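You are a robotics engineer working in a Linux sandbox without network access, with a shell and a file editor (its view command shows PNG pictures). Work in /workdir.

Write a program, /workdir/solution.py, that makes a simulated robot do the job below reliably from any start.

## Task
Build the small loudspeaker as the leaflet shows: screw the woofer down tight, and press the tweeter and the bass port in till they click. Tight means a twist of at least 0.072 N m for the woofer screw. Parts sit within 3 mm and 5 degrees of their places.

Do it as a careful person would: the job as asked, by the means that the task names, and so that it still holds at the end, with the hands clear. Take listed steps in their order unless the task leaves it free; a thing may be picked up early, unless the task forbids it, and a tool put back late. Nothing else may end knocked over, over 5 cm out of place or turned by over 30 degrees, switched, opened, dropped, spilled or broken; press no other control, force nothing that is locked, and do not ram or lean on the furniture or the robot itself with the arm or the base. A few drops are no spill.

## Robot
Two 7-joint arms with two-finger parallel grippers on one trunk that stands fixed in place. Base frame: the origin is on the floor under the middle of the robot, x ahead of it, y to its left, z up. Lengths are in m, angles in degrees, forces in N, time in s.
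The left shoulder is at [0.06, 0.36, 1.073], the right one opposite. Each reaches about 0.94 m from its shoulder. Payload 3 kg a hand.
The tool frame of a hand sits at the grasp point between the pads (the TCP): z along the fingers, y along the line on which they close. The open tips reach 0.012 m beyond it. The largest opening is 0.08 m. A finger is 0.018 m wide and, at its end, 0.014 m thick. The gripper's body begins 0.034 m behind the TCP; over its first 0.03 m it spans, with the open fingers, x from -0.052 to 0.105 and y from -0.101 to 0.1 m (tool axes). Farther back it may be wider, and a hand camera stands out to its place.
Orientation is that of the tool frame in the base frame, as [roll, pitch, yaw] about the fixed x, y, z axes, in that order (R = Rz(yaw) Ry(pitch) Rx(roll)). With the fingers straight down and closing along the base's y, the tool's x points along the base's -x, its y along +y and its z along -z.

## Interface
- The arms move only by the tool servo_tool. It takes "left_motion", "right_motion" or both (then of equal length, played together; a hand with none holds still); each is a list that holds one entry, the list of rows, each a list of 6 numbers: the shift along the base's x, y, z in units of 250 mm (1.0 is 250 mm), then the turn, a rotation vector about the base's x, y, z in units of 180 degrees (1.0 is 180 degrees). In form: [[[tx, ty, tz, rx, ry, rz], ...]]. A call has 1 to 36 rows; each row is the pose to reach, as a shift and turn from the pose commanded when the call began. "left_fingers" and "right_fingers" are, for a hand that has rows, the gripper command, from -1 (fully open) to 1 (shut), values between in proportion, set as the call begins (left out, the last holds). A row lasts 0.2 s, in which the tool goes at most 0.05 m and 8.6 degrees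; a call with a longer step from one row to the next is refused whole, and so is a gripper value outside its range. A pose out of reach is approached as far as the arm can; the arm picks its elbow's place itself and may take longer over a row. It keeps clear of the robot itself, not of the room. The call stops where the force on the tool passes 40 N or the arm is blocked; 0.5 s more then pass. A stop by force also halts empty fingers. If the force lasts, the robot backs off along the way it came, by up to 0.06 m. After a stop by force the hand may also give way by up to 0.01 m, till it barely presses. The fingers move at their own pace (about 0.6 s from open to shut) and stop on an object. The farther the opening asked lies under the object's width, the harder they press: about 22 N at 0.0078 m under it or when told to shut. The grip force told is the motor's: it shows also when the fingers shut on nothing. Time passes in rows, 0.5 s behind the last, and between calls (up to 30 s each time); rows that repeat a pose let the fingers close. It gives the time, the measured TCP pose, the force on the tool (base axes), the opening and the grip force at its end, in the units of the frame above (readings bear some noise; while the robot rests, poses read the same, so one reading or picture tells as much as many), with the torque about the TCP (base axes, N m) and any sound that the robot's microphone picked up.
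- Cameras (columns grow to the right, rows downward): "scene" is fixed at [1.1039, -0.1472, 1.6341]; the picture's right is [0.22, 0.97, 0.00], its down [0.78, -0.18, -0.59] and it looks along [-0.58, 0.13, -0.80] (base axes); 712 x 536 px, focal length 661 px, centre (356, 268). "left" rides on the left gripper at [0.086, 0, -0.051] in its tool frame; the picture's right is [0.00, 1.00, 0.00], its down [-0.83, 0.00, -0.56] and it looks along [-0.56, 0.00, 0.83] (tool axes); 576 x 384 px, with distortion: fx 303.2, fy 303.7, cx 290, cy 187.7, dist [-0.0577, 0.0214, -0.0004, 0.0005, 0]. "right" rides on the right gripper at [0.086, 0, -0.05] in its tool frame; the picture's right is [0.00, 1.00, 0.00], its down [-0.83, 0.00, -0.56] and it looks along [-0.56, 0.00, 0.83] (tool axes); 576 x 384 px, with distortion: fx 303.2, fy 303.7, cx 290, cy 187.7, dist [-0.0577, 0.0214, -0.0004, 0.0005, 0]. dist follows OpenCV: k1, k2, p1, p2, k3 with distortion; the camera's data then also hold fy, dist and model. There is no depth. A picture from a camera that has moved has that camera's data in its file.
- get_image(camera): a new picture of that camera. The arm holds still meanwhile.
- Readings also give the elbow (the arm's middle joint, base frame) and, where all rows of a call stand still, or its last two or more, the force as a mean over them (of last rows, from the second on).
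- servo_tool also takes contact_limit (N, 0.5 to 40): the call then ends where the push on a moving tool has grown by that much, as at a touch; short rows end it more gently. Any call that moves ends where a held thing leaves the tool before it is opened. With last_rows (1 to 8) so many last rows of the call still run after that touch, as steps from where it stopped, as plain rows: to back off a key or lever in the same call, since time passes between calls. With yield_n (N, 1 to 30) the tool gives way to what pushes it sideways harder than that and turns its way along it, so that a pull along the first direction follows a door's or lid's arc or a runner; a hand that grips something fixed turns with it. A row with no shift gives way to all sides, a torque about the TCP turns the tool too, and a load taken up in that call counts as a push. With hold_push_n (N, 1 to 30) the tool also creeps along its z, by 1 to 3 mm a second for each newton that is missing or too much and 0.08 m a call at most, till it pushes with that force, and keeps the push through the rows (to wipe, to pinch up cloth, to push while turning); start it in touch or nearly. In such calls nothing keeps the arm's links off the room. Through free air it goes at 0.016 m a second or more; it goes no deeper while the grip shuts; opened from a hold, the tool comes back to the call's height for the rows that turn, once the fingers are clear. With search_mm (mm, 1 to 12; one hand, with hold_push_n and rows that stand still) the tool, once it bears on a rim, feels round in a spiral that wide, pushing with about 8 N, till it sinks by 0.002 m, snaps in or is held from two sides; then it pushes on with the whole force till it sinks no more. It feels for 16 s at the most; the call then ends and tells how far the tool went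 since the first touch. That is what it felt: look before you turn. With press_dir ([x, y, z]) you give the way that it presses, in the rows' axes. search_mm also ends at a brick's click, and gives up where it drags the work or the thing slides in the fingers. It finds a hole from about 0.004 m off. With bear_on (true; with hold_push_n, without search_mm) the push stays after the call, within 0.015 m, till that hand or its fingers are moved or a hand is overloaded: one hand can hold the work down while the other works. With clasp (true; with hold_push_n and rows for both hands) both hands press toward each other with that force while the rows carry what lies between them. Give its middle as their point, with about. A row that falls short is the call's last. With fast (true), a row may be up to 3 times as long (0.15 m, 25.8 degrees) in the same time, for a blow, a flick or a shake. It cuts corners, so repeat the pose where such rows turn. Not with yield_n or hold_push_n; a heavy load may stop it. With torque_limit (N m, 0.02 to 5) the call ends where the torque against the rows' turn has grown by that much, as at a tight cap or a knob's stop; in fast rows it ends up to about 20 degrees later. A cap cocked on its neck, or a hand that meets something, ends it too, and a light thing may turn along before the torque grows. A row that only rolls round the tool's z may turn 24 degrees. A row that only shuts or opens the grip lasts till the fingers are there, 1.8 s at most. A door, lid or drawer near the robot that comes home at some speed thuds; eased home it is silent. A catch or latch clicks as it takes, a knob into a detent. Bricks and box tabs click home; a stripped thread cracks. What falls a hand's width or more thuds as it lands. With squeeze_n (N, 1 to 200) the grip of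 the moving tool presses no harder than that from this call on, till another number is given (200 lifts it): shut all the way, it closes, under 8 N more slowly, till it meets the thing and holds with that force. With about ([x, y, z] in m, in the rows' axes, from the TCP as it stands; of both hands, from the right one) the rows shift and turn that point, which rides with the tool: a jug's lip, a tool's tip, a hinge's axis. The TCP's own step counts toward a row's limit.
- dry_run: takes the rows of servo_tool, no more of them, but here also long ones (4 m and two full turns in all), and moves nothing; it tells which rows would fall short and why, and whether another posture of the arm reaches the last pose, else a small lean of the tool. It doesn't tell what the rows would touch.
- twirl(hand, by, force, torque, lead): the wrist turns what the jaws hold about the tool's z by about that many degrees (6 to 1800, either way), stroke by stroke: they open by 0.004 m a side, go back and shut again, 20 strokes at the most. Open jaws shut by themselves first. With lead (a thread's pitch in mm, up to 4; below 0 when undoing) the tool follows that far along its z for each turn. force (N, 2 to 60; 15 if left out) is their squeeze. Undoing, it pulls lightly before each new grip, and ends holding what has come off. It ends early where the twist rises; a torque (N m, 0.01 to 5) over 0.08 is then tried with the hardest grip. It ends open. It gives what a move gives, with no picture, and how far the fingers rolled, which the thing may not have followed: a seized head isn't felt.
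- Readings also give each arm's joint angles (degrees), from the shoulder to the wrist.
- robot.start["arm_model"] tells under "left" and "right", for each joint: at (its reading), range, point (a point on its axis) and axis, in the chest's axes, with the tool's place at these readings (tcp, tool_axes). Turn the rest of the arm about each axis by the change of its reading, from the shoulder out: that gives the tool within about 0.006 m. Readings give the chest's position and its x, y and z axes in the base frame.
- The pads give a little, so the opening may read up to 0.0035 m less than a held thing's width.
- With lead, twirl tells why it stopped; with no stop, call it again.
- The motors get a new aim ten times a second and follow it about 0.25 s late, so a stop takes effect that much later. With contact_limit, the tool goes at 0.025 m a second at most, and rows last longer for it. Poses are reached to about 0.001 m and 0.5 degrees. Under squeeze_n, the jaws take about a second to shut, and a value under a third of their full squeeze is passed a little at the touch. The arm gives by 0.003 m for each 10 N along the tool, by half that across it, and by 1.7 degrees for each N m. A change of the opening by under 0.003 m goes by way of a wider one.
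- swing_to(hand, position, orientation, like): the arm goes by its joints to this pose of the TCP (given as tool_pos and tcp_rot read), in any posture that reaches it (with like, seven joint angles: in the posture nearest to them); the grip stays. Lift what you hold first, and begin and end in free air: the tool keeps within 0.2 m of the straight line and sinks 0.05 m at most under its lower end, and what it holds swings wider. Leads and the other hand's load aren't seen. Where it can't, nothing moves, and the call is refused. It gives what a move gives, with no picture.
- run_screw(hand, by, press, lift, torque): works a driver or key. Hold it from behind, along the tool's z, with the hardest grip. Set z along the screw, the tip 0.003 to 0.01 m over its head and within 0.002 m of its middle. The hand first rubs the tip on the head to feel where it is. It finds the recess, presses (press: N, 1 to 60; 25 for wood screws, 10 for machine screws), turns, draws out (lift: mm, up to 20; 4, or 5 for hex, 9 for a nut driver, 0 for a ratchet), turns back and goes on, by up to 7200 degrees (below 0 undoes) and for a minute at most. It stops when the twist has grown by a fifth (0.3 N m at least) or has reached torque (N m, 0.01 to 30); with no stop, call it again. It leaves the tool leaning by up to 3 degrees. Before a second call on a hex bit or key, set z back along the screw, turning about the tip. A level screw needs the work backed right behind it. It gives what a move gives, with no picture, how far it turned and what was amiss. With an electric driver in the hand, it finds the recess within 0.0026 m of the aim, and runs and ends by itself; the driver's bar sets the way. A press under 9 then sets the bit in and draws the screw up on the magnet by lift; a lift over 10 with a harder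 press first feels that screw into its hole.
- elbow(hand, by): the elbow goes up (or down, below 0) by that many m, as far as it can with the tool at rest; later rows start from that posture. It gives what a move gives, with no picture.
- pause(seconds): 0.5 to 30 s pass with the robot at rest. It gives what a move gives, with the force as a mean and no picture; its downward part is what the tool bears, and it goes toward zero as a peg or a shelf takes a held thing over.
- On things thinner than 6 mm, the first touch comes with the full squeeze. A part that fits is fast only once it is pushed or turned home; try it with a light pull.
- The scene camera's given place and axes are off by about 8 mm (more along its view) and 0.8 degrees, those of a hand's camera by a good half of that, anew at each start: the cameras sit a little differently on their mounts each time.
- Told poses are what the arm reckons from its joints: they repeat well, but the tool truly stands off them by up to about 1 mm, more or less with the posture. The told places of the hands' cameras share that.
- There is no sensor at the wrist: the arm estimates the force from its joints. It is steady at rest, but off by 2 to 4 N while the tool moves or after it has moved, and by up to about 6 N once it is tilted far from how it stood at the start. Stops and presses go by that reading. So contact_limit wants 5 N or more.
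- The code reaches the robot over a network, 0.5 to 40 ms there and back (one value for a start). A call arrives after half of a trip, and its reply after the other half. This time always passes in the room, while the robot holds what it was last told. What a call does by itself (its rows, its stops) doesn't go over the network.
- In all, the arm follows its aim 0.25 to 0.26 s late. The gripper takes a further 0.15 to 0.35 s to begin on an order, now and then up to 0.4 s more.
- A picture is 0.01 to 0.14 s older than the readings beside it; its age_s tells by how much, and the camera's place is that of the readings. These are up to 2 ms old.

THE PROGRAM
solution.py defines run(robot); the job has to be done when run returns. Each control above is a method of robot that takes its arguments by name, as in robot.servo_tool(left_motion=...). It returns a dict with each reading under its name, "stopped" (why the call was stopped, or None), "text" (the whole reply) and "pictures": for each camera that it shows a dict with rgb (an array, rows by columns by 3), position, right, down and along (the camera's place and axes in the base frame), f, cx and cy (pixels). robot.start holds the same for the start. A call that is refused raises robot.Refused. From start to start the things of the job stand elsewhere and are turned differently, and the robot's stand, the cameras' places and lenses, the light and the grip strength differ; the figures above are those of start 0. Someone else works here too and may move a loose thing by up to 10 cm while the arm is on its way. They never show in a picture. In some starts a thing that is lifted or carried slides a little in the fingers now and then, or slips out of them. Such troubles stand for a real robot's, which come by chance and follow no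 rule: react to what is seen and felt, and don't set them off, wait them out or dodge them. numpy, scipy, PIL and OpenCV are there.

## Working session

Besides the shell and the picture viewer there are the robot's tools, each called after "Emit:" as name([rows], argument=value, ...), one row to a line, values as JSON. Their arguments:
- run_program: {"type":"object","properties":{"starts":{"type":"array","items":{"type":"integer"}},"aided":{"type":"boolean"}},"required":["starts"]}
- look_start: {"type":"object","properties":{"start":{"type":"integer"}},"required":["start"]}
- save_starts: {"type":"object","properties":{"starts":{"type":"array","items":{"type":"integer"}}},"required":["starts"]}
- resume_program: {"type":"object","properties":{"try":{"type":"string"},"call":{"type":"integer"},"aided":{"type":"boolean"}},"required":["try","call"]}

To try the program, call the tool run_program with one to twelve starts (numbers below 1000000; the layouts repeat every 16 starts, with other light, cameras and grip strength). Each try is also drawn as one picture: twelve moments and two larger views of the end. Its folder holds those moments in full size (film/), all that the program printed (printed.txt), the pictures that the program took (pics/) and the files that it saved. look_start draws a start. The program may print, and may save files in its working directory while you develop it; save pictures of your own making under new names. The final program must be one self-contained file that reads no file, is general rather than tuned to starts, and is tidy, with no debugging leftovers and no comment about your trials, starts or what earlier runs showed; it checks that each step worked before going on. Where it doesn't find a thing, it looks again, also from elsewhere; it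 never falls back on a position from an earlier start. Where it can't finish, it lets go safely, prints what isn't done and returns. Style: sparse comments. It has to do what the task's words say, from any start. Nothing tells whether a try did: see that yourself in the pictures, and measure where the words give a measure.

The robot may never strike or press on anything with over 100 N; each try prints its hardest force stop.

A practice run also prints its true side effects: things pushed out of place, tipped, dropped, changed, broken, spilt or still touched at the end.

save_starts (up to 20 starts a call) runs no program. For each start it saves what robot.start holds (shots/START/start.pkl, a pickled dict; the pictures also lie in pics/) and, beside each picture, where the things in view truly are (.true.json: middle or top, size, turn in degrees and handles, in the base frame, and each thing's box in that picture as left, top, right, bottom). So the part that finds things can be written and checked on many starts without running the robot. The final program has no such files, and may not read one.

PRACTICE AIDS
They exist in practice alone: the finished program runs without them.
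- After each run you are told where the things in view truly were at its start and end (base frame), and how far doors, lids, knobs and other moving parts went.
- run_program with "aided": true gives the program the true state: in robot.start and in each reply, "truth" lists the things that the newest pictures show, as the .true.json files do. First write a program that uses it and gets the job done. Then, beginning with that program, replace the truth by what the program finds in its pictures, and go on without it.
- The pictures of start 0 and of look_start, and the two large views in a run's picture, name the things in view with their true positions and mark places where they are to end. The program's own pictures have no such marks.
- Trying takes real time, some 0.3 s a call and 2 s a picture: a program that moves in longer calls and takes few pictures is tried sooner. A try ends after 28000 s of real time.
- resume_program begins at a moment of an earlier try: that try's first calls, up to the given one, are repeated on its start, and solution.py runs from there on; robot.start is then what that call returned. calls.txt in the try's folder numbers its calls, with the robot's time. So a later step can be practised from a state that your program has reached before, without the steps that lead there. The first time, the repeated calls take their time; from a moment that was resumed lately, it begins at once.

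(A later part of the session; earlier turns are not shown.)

```bash
cd /workdir && ls -la . src dev runs | head -100 && cat mk.sh && cat src/a_geometry.py
```

```text
.:
total 84
drwxr-xr-x  9 agent agent  4096 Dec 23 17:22 .
drwxr-xr-x 22 root  root   4096 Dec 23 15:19 ..
drwxr-xr-x  2 agent agent  4096 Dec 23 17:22 __pycache__
drwxr-xr-x  2 agent agent  4096 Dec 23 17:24 dev
-rwxr-xr-x  1 agent agent   268 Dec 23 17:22 mk.sh
drwxr-xr-x  2 agent agent  4096 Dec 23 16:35 pics
drwxr-xr-x 28 agent agent  4096 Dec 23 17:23 runs
drwxr-xr-x 18 agent agent  4096 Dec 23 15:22 shots
-rw-r--r--  1 agent agent 38454 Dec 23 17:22 solution.py
drwxr-xr-x  2 agent agent  4096 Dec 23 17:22 src
drwxr-xr-x  3 agent agent  4096 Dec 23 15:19 start0
-rw-r--r--  1 agent agent   739 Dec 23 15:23 tab.py

dev:
total 128
drwxr-xr-x 2 agent agent 4096 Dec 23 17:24 .
drwxr-xr-x 9 agent agent 4096 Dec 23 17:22 ..
-rw-r--r-- 1 agent agent 3042 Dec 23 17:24 aided_eyes.py
-rw-r--r-- 1 agent agent 2629 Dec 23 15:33 base.py
-rw-r--r-- 1 agent agent 1004 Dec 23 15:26 cam.py
-rw-r--r-- 1 agent agent  707 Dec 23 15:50 dbg.py
-rw-r--r-- 1 agent agent 1273 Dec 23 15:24 e1.py
-rw-r--r-- 1 agent agent 1166 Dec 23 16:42 e10.py
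-rw-r--r-- 1 agent agent 1054 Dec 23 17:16 e11.py
-rw-r--r-- 1 agent agent 1548 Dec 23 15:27 e2.py
-rw-r--r-- 1 agent agent  582 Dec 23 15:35 e3.py
-rw-r--r-- 1 agent agent 1574 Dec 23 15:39 e4.py
-rw-r--r-- 1 agent agent  847 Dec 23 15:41 e4b.py
-rw-r--r-- 1 agent agent  388 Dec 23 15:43 e4c.py
-rw-r--r-- 1 agent agent 1053 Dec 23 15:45 e4d.py
-rw-r--r-- 1 agent agent  461 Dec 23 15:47 e4e.py
-rw-r--r-- 1 agent agent  347 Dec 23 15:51 e4f.py
-rw-r--r-- 1 agent agent  580 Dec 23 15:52 e4g.py
-rw-r--r-- 1 agent agent  620 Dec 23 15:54 e5.py
-rw-r--r-- 1 agent agent  884 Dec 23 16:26 e6.py
-rw-r--r-- 1 agent agent  784 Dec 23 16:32 e7.py
-rw-r--r-- 1 agent agent 1038 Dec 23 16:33 e8.py
-rw-r--r-- 1 agent agent 1246 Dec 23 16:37 e9.py
-rw-r--r-- 1 agent agent 2418 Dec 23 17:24 fake.py
-rw-r--r-- 1 agent agent 6285 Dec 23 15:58 feas.py
-rw-r--r-- 1 agent agent 2379 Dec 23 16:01 feas2.py
-rw-r--r-- 1 agent agent 1940 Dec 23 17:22 harness.py
-rw-r--r-- 1 agent agent 1059 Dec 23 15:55 ortho.py
-rw-r--r-- 1 agent agent 1611 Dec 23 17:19 t1.py
-rw-r--r-- 1 agent agent 1697 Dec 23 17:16 tw.py
-rw-r--r-- 1 agent agent  763 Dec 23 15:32 view.py

runs:
total 112
drwxr-xr-x 28 agent agent 4096 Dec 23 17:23 .
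drwxr-xr-x  9 agent agent 4096 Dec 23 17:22 ..
drwxr-xr-x  3 agent agent 4096 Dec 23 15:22 002_start1
drwxr-xr-x  4 agent agent 4096 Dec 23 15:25 003_start0
drwxr-xr-x  4 agent agent 4096 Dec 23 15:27 004_start0
drwxr-xr-x  4 agent agent 4096 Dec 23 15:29 005_start0
drwxr-xr-x  4 agent agent 4096 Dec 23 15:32 006_start0
drwxr-xr-x  4 agent agent 4096 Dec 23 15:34 007_start0
drwxr-xr-x  4 agent agent 4096 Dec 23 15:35 008_start0
drwxr-xr-x  4 agent agent 4096 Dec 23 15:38 009_start0
drwxr-xr-x  4 agent agent 4096 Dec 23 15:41 010_start1
drwxr-xr-x  4 agent agent 4096 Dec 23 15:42 011_start1
drwxr-xr-x  4 agent agent 4096 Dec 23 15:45 012_start1
drwxr-xr-x  4 agent agent 4096 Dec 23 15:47 013_start1
drwxr-xr-x  4 agent agent 4096 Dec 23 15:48 014_start1
drwxr-xr-x  4 agent agent 4096 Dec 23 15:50 015_start1
drwxr-xr-x  4 agent agent 4096 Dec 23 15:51 016_start1
drwxr-xr-x  4 agent agent 4096 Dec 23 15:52 017_start1
drwxr-xr-x  4 agent agent 4096 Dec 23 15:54 018_start1
drwxr-xr-x  4 agent agent 4096 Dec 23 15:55 019_start0
drwxr-xr-x  4 agent agent 4096 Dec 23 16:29 020_start2
drwxr-xr-x  4 agent agent 4096 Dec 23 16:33 021_start1
drwxr-xr-x  4 agent agent 4096 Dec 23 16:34 022_start1
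drwxr-xr-x  4 agent agent 4096 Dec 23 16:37 023_start1
drwxr-xr-x  4 agent agent 4096 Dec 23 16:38 024_start3
drwxr-xr-x  4 agent agent 4096 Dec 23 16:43 025_start1
drwxr-xr-x  4 agent agent 4096 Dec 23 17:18 026_start1
drwxr-xr-x  4 agent agent 4096 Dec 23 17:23 027_start0

src:
total 52
drwxr-xr-x 2 agent agent  4096 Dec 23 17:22 .
drwxr-xr-x 9 agent agent  4096 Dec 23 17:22 ..
-rw-r--r-- 1 agent agent  8483 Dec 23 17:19 a_geometry.py
-rw-r--r-- 1 agent agent  5101 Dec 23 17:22 b_planning.py
-rw-r--r-- 1 agent agent  4696 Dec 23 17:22 c_arm.py
-rw-r--r-- 1 agent agent 15216 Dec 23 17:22 e_job.py
#!/bin/bash
cd /workdir
case $1 in
 aided) cat src/[abc]_*.py dev/aided_eyes.py src/e_*.py dev/harness.py > solution.py;;
 dev) cat src/*.py dev/harness.py > solution.py;;
 final) cat src/*.py > solution.py;;
esac
python -m py_compile solution.py && wc -l solution.py
"""Builds the small loudspeaker: woofer, its four screws, tweeter and bass port."""
import itertools
from dataclasses import dataclass, field, replace

import cv2
import numpy as np
from scipy.optimize import least_squares
from scipy.spatial.transform import Rotation

MM = 0.001
UP = np.array([0.0, 0.0, 1.0])
DOWN = np.diag([-1.0, 1.0, -1.0])


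class Trouble(Exception):
    """A step that did not work."""


# ---------------------------------------------------------------- shapes

def turn(yaw=0.0, pitch=0.0, roll=0.0):
    return Rotation.from_euler('ZYX', [yaw, pitch, roll], degrees=True).as_matrix()


def axes(pose):
    """Tool axes of poses given as x, y, z, yaw, pitch, roll; all angles nil is straight down."""
    return Rotation.from_euler('ZYX', np.asarray(pose)[..., 3:], degrees=True).as_matrix() @ DOWN


def shifted(pose, by):
    return pose + np.concatenate([by, np.zeros(np.shape(by))], -1)


def length(v):
    return np.linalg.norm(v, axis=-1)


@dataclass
class Solid:
    """An upright box or cylinder in a thing's frame."""
    middle: np.ndarray
    half: np.ndarray
    round: bool

    def distance(self, points):
        x, y, z = np.abs(points - self.middle).T
        q = [np.hypot(x, y) - self.half[0]] if self.round else [x - self.half[0], y - self.half[1]]
        q = np.array(q + [z - self.half[2]])
        return np.sqrt((np.maximum(q, 0) ** 2).sum(0)) + np.minimum(q.max(0), 0)

    def surface(self, gap=8 * MM):
        a, b, c = (np.linspace(-h, h, int(2 * h / gap) + 2) for h in self.half)
        if self.round:
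            angles = np.linspace(0, 2 * np.pi, 3 * len(a) + 2, endpoint=False)
            ring = self.half[0] * np.c_[np.cos(angles), np.sin(angles)]
        else:
            ring = [(x, y) for x in a for y in b if x in a[[0, -1]] or y in b[[0, -1]]]
        return self.middle + [(x, y, z) for x, y in ring for z in c]


def box(x, y, low, high, at=(0, 0)):
    return Solid(np.array([*at, (low + high) / 2]) * MM, np.array([x, y, high - low]) * MM / 2, False)


def cylinder(across, low, high):
    return replace(box(across, across, low, high), round=True)


SOLIDS = {
    'cabinet': [box(110, 200, 0, 100)],
    'woofer': [cylinder(38, 0, 16), cylinder(48, 16, 34), box(74, 74, 34, 37), cylinder(58, 37, 46)],
    'tweeter': [cylinder(28, 0, 13), cylinder(42, 13, 25)],
    'port': [cylinder(25, 0, 60), cylinder(36, 60, 65)],
    'screw': [cylinder(4, 0, 16), cylinder(8.5, 16, 20)],
    'driver': [cylinder(6, 0, 70), cylinder(22, 70, 86), box(16, 52, 96, 108), box(42, 42, 86, 220)],
    'stand': [box(105, 70, 0, 70)],
    'block': [box(144, 36, 0, 24)],
    'hand driver': [box(108, 34, 0, 31), box(100, 8, 8, 20, (100, 0))],
    'rack': [box(118, 222, 0, 18), box(118, 206, 18, 140)],
    'leaflet': [box(426, 308, -200, 0, (0, 154))],
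    'table': [box(1400, 2000, -60, 0)],
    'wall': [box(4000, 1000, -1000, 1000, (0, 500))],
}


@dataclass(eq=False)
class Thing:
    kind: str
    p: np.ndarray
    R: np.ndarray = field(default_factory=turn)

    def world(self, points):
        return np.asarray(points) @ self.R.T + self.p

    def distance(self, points):
        local = (points - self.p) @ self.R
        return np.min([solid.distance(local) for solid in SOLIDS[self.kind]], 0)

    def surface(self):
        return self.world(np.vstack([solid.surface() for solid in SOLIDS[self.kind]]))

    def bounds(self):
        signs = np.array(list(itertools.product((-1, 1), repeat=3)))
        corners = self.world(np.vstack([s.middle + signs * s.half for s in SOLIDS[self.kind]]))
        return corners.min(0), corners.max(0)

    def within(self, p, R):
        """The same thing, told in the frame p, R."""
        return Thing(self.kind, (self.p - p) @ R, R.T @ self.R)

    def carried(self, p, R):
        return Thing(self.kind, R @ self.p + p, R @ self.R)

    @property
    def yaw(self):
        return np.degrees(np.arctan2(self.R[1, 0], self.R[0, 0]))

    @property
    def tilt(self):
        return np.degrees(np.arccos(np.clip(self.R[2, 2], -1, 1)))


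def clearance(balls, things, far=0.02):
    """Least gap between sets of balls (..., n, 4) and the things."""
    flat = balls.reshape(-1, 4)
    x, y, z, r = np.ascontiguousarray(flat.T)
    reach = r + far
    gap = np.full(len(flat), far)
    for thing in things:
        low, high = thing.bounds()
        near = np.flatnonzero((z - reach < high[2]) & (x + reach > low[0]) & (x - reach < high[0])
                              & (y + reach > low[1]) & (y - reach < high[1]))
        if len(near):
            gap[near] = np.minimum(gap[near], thing.distance(flat[near, :3]) - r[near])
    return gap.reshape(balls.shape[:-1]).min(-1)


def as_balls(points, radius=0.0):
    return np.concatenate([points, np.broadcast_to(radius, points.shape[:-1])[..., None]], -1)


def posed(balls, poses):
    """Balls of the tool frame at each of the poses."""
    poses = np.atleast_2d(poses)
    return as_balls(balls[:, :3] @ axes(poses).transpose(0, 2, 1) + poses[:, None, :3], balls[:, 3])


def hand_balls(opening):
    w = opening / 2 / MM
    rods = [((6, w + 3, 9), (6, w + 3, -3), 3), ((6, w + 11, 9), (6, w + 11, -3), 3),
            ((5, w + 12, -8), (5, w + 20, -24), 6), ((5, w + 20, -24), (5, w + 20, -32), 6),
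            ((12, 4, -43), (12, 94, -43), 8), ((12, 92, -50), (15, 92, -106), 11)]
    rods = [(np.multiply(a, s), np.multiply(b, s), r) for a, b, r in rods
            for s in itertools.product((-1, 1), (-1, 1), (1,))]
    rods += [((0, -78, -62), (0, 78, -62), 25), ((0, -76, -92), (0, 76, -92), 28),
             ((0, 0, -140), (0, 0, -220), 52), ((0, 45, -132), (0, 70, -132), 25),
             ((30, 0, -84), (80, 0, -70), 12)]
    for y in (-9, 9):
        rods += [((-44, y, -54), (-44, y, -80), 8), ((-44, y, -54), (-26, y, -54), 8),
                 ((80, y, -64), (94, y, -54), 7), ((94, y, -54), (105, y, -70), 7)]
    balls = []
    for a, b, r in rods:
        count = int(length(np.subtract(a, b)) / max(r * 0.8, 4)) + 2
        balls.append(as_balls(np.linspace(a, b, count), r))
    return np.vstack(balls) * MM


# ---------------------------------------------------------------- kinematics

class Chain:
    def __init__(self, model, chest):
        self.rest = np.radians(model['at'])
        self.limits = np.radians(model['range']) + np.radians([4, -4])
        self.limits[3, 0] = np.radians(38)
        self.points = np.array(model['point']) + chest
        self.axes = np.array(model['axis']) / length(model['axis'])[:, None]
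        self.tcp = np.array(model['tcp']) + chest
        self.R = np.array(model['tool_axes']).T

    def forward(self, q):
        R, t = np.tile(np.eye(3), (len(q), 1, 1)), np.zeros((len(q), 3))
        points, hinges = [], []
        for j, (point, axis) in enumerate(zip(self.points, self.axes)):
            points.append(R @ point + t)
            hinges.append(R @ axis)
            R = R @ Rotation.from_rotvec(np.outer(q[:, j] - self.rest[j], axis)).as_matrix()
            t = points[-1] - R @ point
        return R @ self.tcp + t, R @ self.R, np.stack(points, 1), np.stack(hinges, 1)

    def solve(self, poses, q, pose):
        """Joints that the arm takes on its way from q at pose to each of the poses, and which it reaches."""
        q = np.tile(q, (len(poses), 1))
        for share in np.minimum(np.arange(1, 25) / 14, 1):
            aim = pose + (poses - pose) * share
            p, R, points, hinges = self.forward(q)
            error = np.c_[aim[:, :3] - p, 0.3 * Rotation.from_matrix(axes(aim) @ R.transpose(0, 2, 1)).as_rotvec()]
            J = np.concatenate([np.cross(hinges, p[:, None] - points), 0.3 * hinges], 2)
            step = (J @ np.linalg.solve(J.transpose(0, 2, 1) @ J + 3e-4 * np.eye(6), error[..., None]))[..., 0]
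            step *= np.minimum(1, 0.5 / np.abs(step).max(1).clip(1e-9))[:, None]
            q = np.clip(q + step, *self.limits.T)
        return q, length(error) < 0.7 * MM

    def balls(self, q):
        _, _, points, hinges = self.forward(q)
        wrist, side = points[:, 5], hinges[:, 5]
        back = hinges[:, 4] * np.sign((hinges[:, 4] * (points[:, 3] - wrist)).sum(1))[:, None]
        spots = [(0, 0, 55), (50, 0, 55), (85, 0, 50), (90, 70, 45), (70, 140, 45), (20, 210, 65), (0, 280, 65)]
        centres = [wrist + (a * side + b * back) * MM for a, b, _ in spots] + [points[:, 3], points[:, 2]]
        return as_balls(np.stack(centres, 1), np.array([r for *_, r in spots] + [85, 85]) * MM)
```

```bash
cd /workdir && cat src/b_planning.py src/c_arm.py
```

```text
# ---------------------------------------------------------------- planning

@dataclass
class Grip:
    """Where the fingers take a kind of thing (mm) and how far the hand may lean (degrees)."""
    point: tuple
    width: float
    opening: float
    depths: tuple
    pitch: float
    skew: float
    across: tuple = ()


GRIPS = {
    'woofer': Grip((0, 0, 42), 58, 76, (8.5,), 0, 0),
    'tweeter': Grip((0, 0, 19), 42, 58, (5,), 30, 8),
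    'port': Grip((0, 0, 62), 36, 52, (3,), 30, 8),
    'screw': Grip((0, 0, 18), 8.5, 20, (5, 7.5), 50, 24),
    'driver': Grip((0, 0, 194), 42, 64, (0,), 0, 0, (0, 90)),
    'block': Grip((0, 0, 17), 36, 50, (5,), 30, 0, (0,)),
    'cabinet': Grip((0, 89.7, 94), 20.5, 30, (3,), 20, 0, (0,)),
}
SAFE = 4 * MM
HOVER = np.array([0, 0, 0.03])
EYE = np.array([0.086, 0.0, -0.05])


def grid(*ranges):
    return np.array(list(itertools.product(*ranges)), float)


def effort(poses):
    return (poses[:, 4] / 40) ** 2 + (poses[:, 5] / 16) ** 2


def grasps(thing):
    """Poses from which the fingers can close on a thing, and what speaks against each."""
    grip = GRIPS[thing.kind]
    pitches = [p for p in range(-40, 51, 5) if abs(p) <= grip.pitch]
    rolls = [r for r in range(-24, 25, 8) if abs(r) <= grip.skew]
    yaws = [a + b for a in grip.across for b in (0, 180)] or range(0, 360, 10)
    rows = grid(grip.depths, np.add(yaws, thing.yaw), pitches, rolls)
    poses = np.c_[np.zeros((len(rows), 3)), rows[:, 1:]]
    poses[:, :3] = thing.world(np.array(grip.point) * MM) - axes(poses)[:, :, 2] * rows[:, :1] * MM
    return poses, effort(poses) + 0.2 * (rows[:, 0] - grip.depths[0])


def choose(arms, poses, costs, balls, things, table, watch=None, count=1):
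    """The best of the poses that an arm reaches without touching anything: (arm, pose) pairs."""
    order = np.argsort(costs, kind='stable')
    found = []
    for start in range(0, len(order), 400):
        chunk = order[start:start + 400]
        if len(found) >= count and costs[chunk[0]] > found[count - 1][0]:
            break
        for sparse in (7, 1):
            placed = posed(balls[::sparse], poses[chunk])
            gap = np.minimum(clearance(placed, things, 0.012), clearance(placed, [table]) + 2.5 * MM)
            chunk, gap = chunk[gap >= SAFE], gap[gap >= SAFE]
            if not len(chunk):
                break
        if len(chunk) and watch is not None:
            eyes = posed(as_balls(EYE[None]), shifted(poses[chunk], HOVER))[:, 0, :3]
            seen = clearance(as_balls(np.linspace(watch, eyes, 24, axis=1)), things) > 3 * MM
            chunk, gap = chunk[seen], gap[seen]
        for arm in arms if len(chunk) else ():
            own = arm.unwound(poses[chunk])
            strain = arm.strain(own, things + [table])
            total = costs[chunk] + (0.012 - gap) / (3 * MM) + strain + np.abs(own[:, 3] - arm.pose[3]) / 600
            found += [(t, arm, pose) for t, pose in zip(total, own) if np.isfinite(t)]
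        found.sort(key=lambda entry: entry[0])
    return [entry[1:] for entry in found[:count]]


def between(a, b, step=0.01, degrees=4.0):
    count = int(max(length(b[:3] - a[:3]) / step, length(b[3:] - a[3:]) / degrees)) + 1
    return np.linspace(a, b, count + 1)[1:]


def route(arm, goal, balls, things):
    """Corners of the lowest free way to a pose: straight up, across, straight down."""
    start = arm.pose
    middle = (start + goal) / 2
    toward = arm.chain.points[0] - middle[:3]
    detours = [[], [shifted(middle, toward * [0.2, 0.2, 0]) * [1, 1, 1, 1, 0, 0]],
               [shifted(start, toward * [0.25, 0.25, 0])], [shifted(goal, toward * [0.25, 0.25, 0])]]
    for detour in detours:
        for height in np.arange(min(start[2], goal[2]), 1.26, 0.015):
            corners = [np.r_[c[:2], max(c[2], height), c[3:]] for c in (start, *detour, goal)]
            way = np.vstack([between(a, b) for a, b in zip(corners, corners[1:])])
            if clearance(posed(balls, way), things).min() < 0.012:
                continue
            if np.isfinite(arm.strain(np.vstack([corners, way[::3]]), things)).all():
                return corners + [goal]
    raise Trouble('no free way for the %s arm' % arm.side)


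def placings(held, pose, spot, yaws):
    """Tool poses that stand a held thing upright on a spot, turned to each of the yaws."""
    thing = held.carried(pose[:3], axes(pose))
    lean = np.cross(thing.R[:, 2], UP)
    level = Rotation.from_rotvec(lean / max(length(lean), 1e-9) * np.radians(thing.tilt)).as_matrix()
    upright = replace(thing, R=level @ thing.R)
    R = np.array([turn(yaw - upright.yaw) @ level @ axes(pose) for yaw in yaws])
    return np.c_[spot - R @ held.p, Rotation.from_matrix(R @ DOWN).as_euler('ZYX', degrees=True)]


def viewing(eye, yaw, pitch):
    """The tool pose that puts the hand's camera at a place."""
    pose = np.r_[eye, yaw, pitch, 0.0]
    return shifted(pose, -axes(pose) @ EYE)


def viewing_point(point, distance, yaw, pitch):
    along = axes([0, 0, 0, yaw, pitch, 0]) @ [-0.56, 0, 0.83]
    return viewing(point - distance * along, yaw, pitch)


# ---------------------------------------------------------------- the arms

class Arm:
    def __init__(self, robot, side, readings):
        self.robot, self.side, self.readings = robot, side, readings
        self.sign = 1 if side == 'left' else -1
        self.chain = Chain(robot.start['arm_model'][side], np.array(robot.start['chest position']))
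        self.held = None

    def read(self, name):
        return np.array(self.readings['%s_%s' % (self.side, name)], float)

    @property
    def pose(self):
        R = Rotation.from_euler('xyz', self.read('tcp_rot'), degrees=True).as_matrix()
        angles = Rotation.from_matrix(R @ DOWN).as_euler('ZYX', degrees=True)
        return self.unwound(np.r_[self.read('tool_pos'), angles])

    @property
    def joints(self):
        return np.radians(self.read('joint angles'))

    def unwound(self, poses):
        """The same poses with the yaw inside the wrist's range."""
        poses = np.array(poses, float)
        low = -180 - 85 * self.sign
        poses[..., 3] = (poses[..., 3] - low) % 360 + low
        return poses

    def strain(self, poses, things):
        """How awkward each pose is; infinite where it is out of reach or the arm would touch."""
        q, reached = self.chain.solve(poses, self.joints, self.pose)
        spare = np.degrees(np.minimum(q - self.chain.limits[:, 0], self.chain.limits[:, 1] - q)).min(1)
        bend = np.degrees(np.abs(q[:, 5]))
        gap = clearance(self.chain.balls(q), things, 0.03)
        cost = np.maximum(0, 12 - spare) / 8 + np.maximum(0, 20 - bend) / 8 + (0.03 - gap) / 0.015
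        cost += np.maximum(0, 0.1 - self.sign * poses[:, 1]) * 2 + 0.3 * (self.sign > 0)
        return np.where(reached & (gap > SAFE), cost, np.inf)

    @property
    def opening(self):
        return float(self.read('grip_width'))

    @property
    def load(self):
        """What the hand holds, in the base frame."""
        return self.held.carried(self.pose[:3], axes(self.pose))

    def balls(self):
        return np.vstack([hand_balls(self.opening)] + ([as_balls(self.held.surface())] if self.held else []))

    def servo(self, poses, opening=None, **options):
        start, poses = self.pose, np.atleast_2d(poses)
        turns = Rotation.from_matrix(axes(poses) @ axes(start).T).as_rotvec() / np.pi
        options[self.side + '_motion'] = [np.c_[(poses[:, :3] - start[:3]) / 0.25, turns].tolist()]
        if opening is not None:
            options[self.side + '_fingers'] = float(np.clip(1 - opening / 0.04, -1, 1))
        reply = self.robot.servo_tool(**options)
        self.readings.update(reply)
        if self.held and (self.opening < 2 * MM or 'left the tool' in str(reply['stopped'])):
            kind, self.held = self.held.kind, None
            raise Trouble('the %s left the fingers' % kind)
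        return reply

    def move(self, *corners, step=0.04, opening=None):
        rows, last = [], self.pose
        for corner in corners:
            if length(corner - last) > 1e-4:
                rows += [*between(last, corner, step, 6.3), corner]
            last = corner
        rows = rows[:-1] or [last]
        for first in range(0, len(rows), 26):
            stopped = self.servo(rows[first:first + 26], opening)['stopped']
            if stopped:
                raise Trouble('the %s arm was stopped: %s' % (self.side, stopped))
        if length(self.pose[:3] - last[:3]) > 6 * MM or length(self.pose[3:] - last[3:]) > 4:
            raise Trouble('the %s arm fell short' % self.side)

    def rise(self, by, step=0.015):
        self.move(shifted(self.pose, UP * by), step=step)

    def feel(self, goal, step=1.2 * MM, limit=7.0):
        """Goes to a pose until something is in the way; tells whether it got there."""
        for _ in range(6):
            start = self.pose
            stopped = self.servo(between(start, goal, max(step, length(goal[:3] - start[:3]) / 34)),
                                 contact_limit=limit)['stopped']
            if self.pose[2] - goal[2] < 0.7 * MM:
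                return True
            if not stopped or 'passed its limit' in stopped or start[2] - self.pose[2] < 0.4 * MM:
                break
        return False

    def fingers(self, opening):
        for _ in range(3):
            before = self.opening
            self.servo([self.pose] * 5, opening)
            if abs(self.opening - opening) < MM or opening == 0 and self.read('grasp_force') > 12 \
                    and abs(self.opening - before) < 0.5 * MM:
                break

    def picture(self):
        reply = self.robot.get_image(camera=self.side)
        self.readings.update(reply)
        return reply['pictures'][self.side]
```

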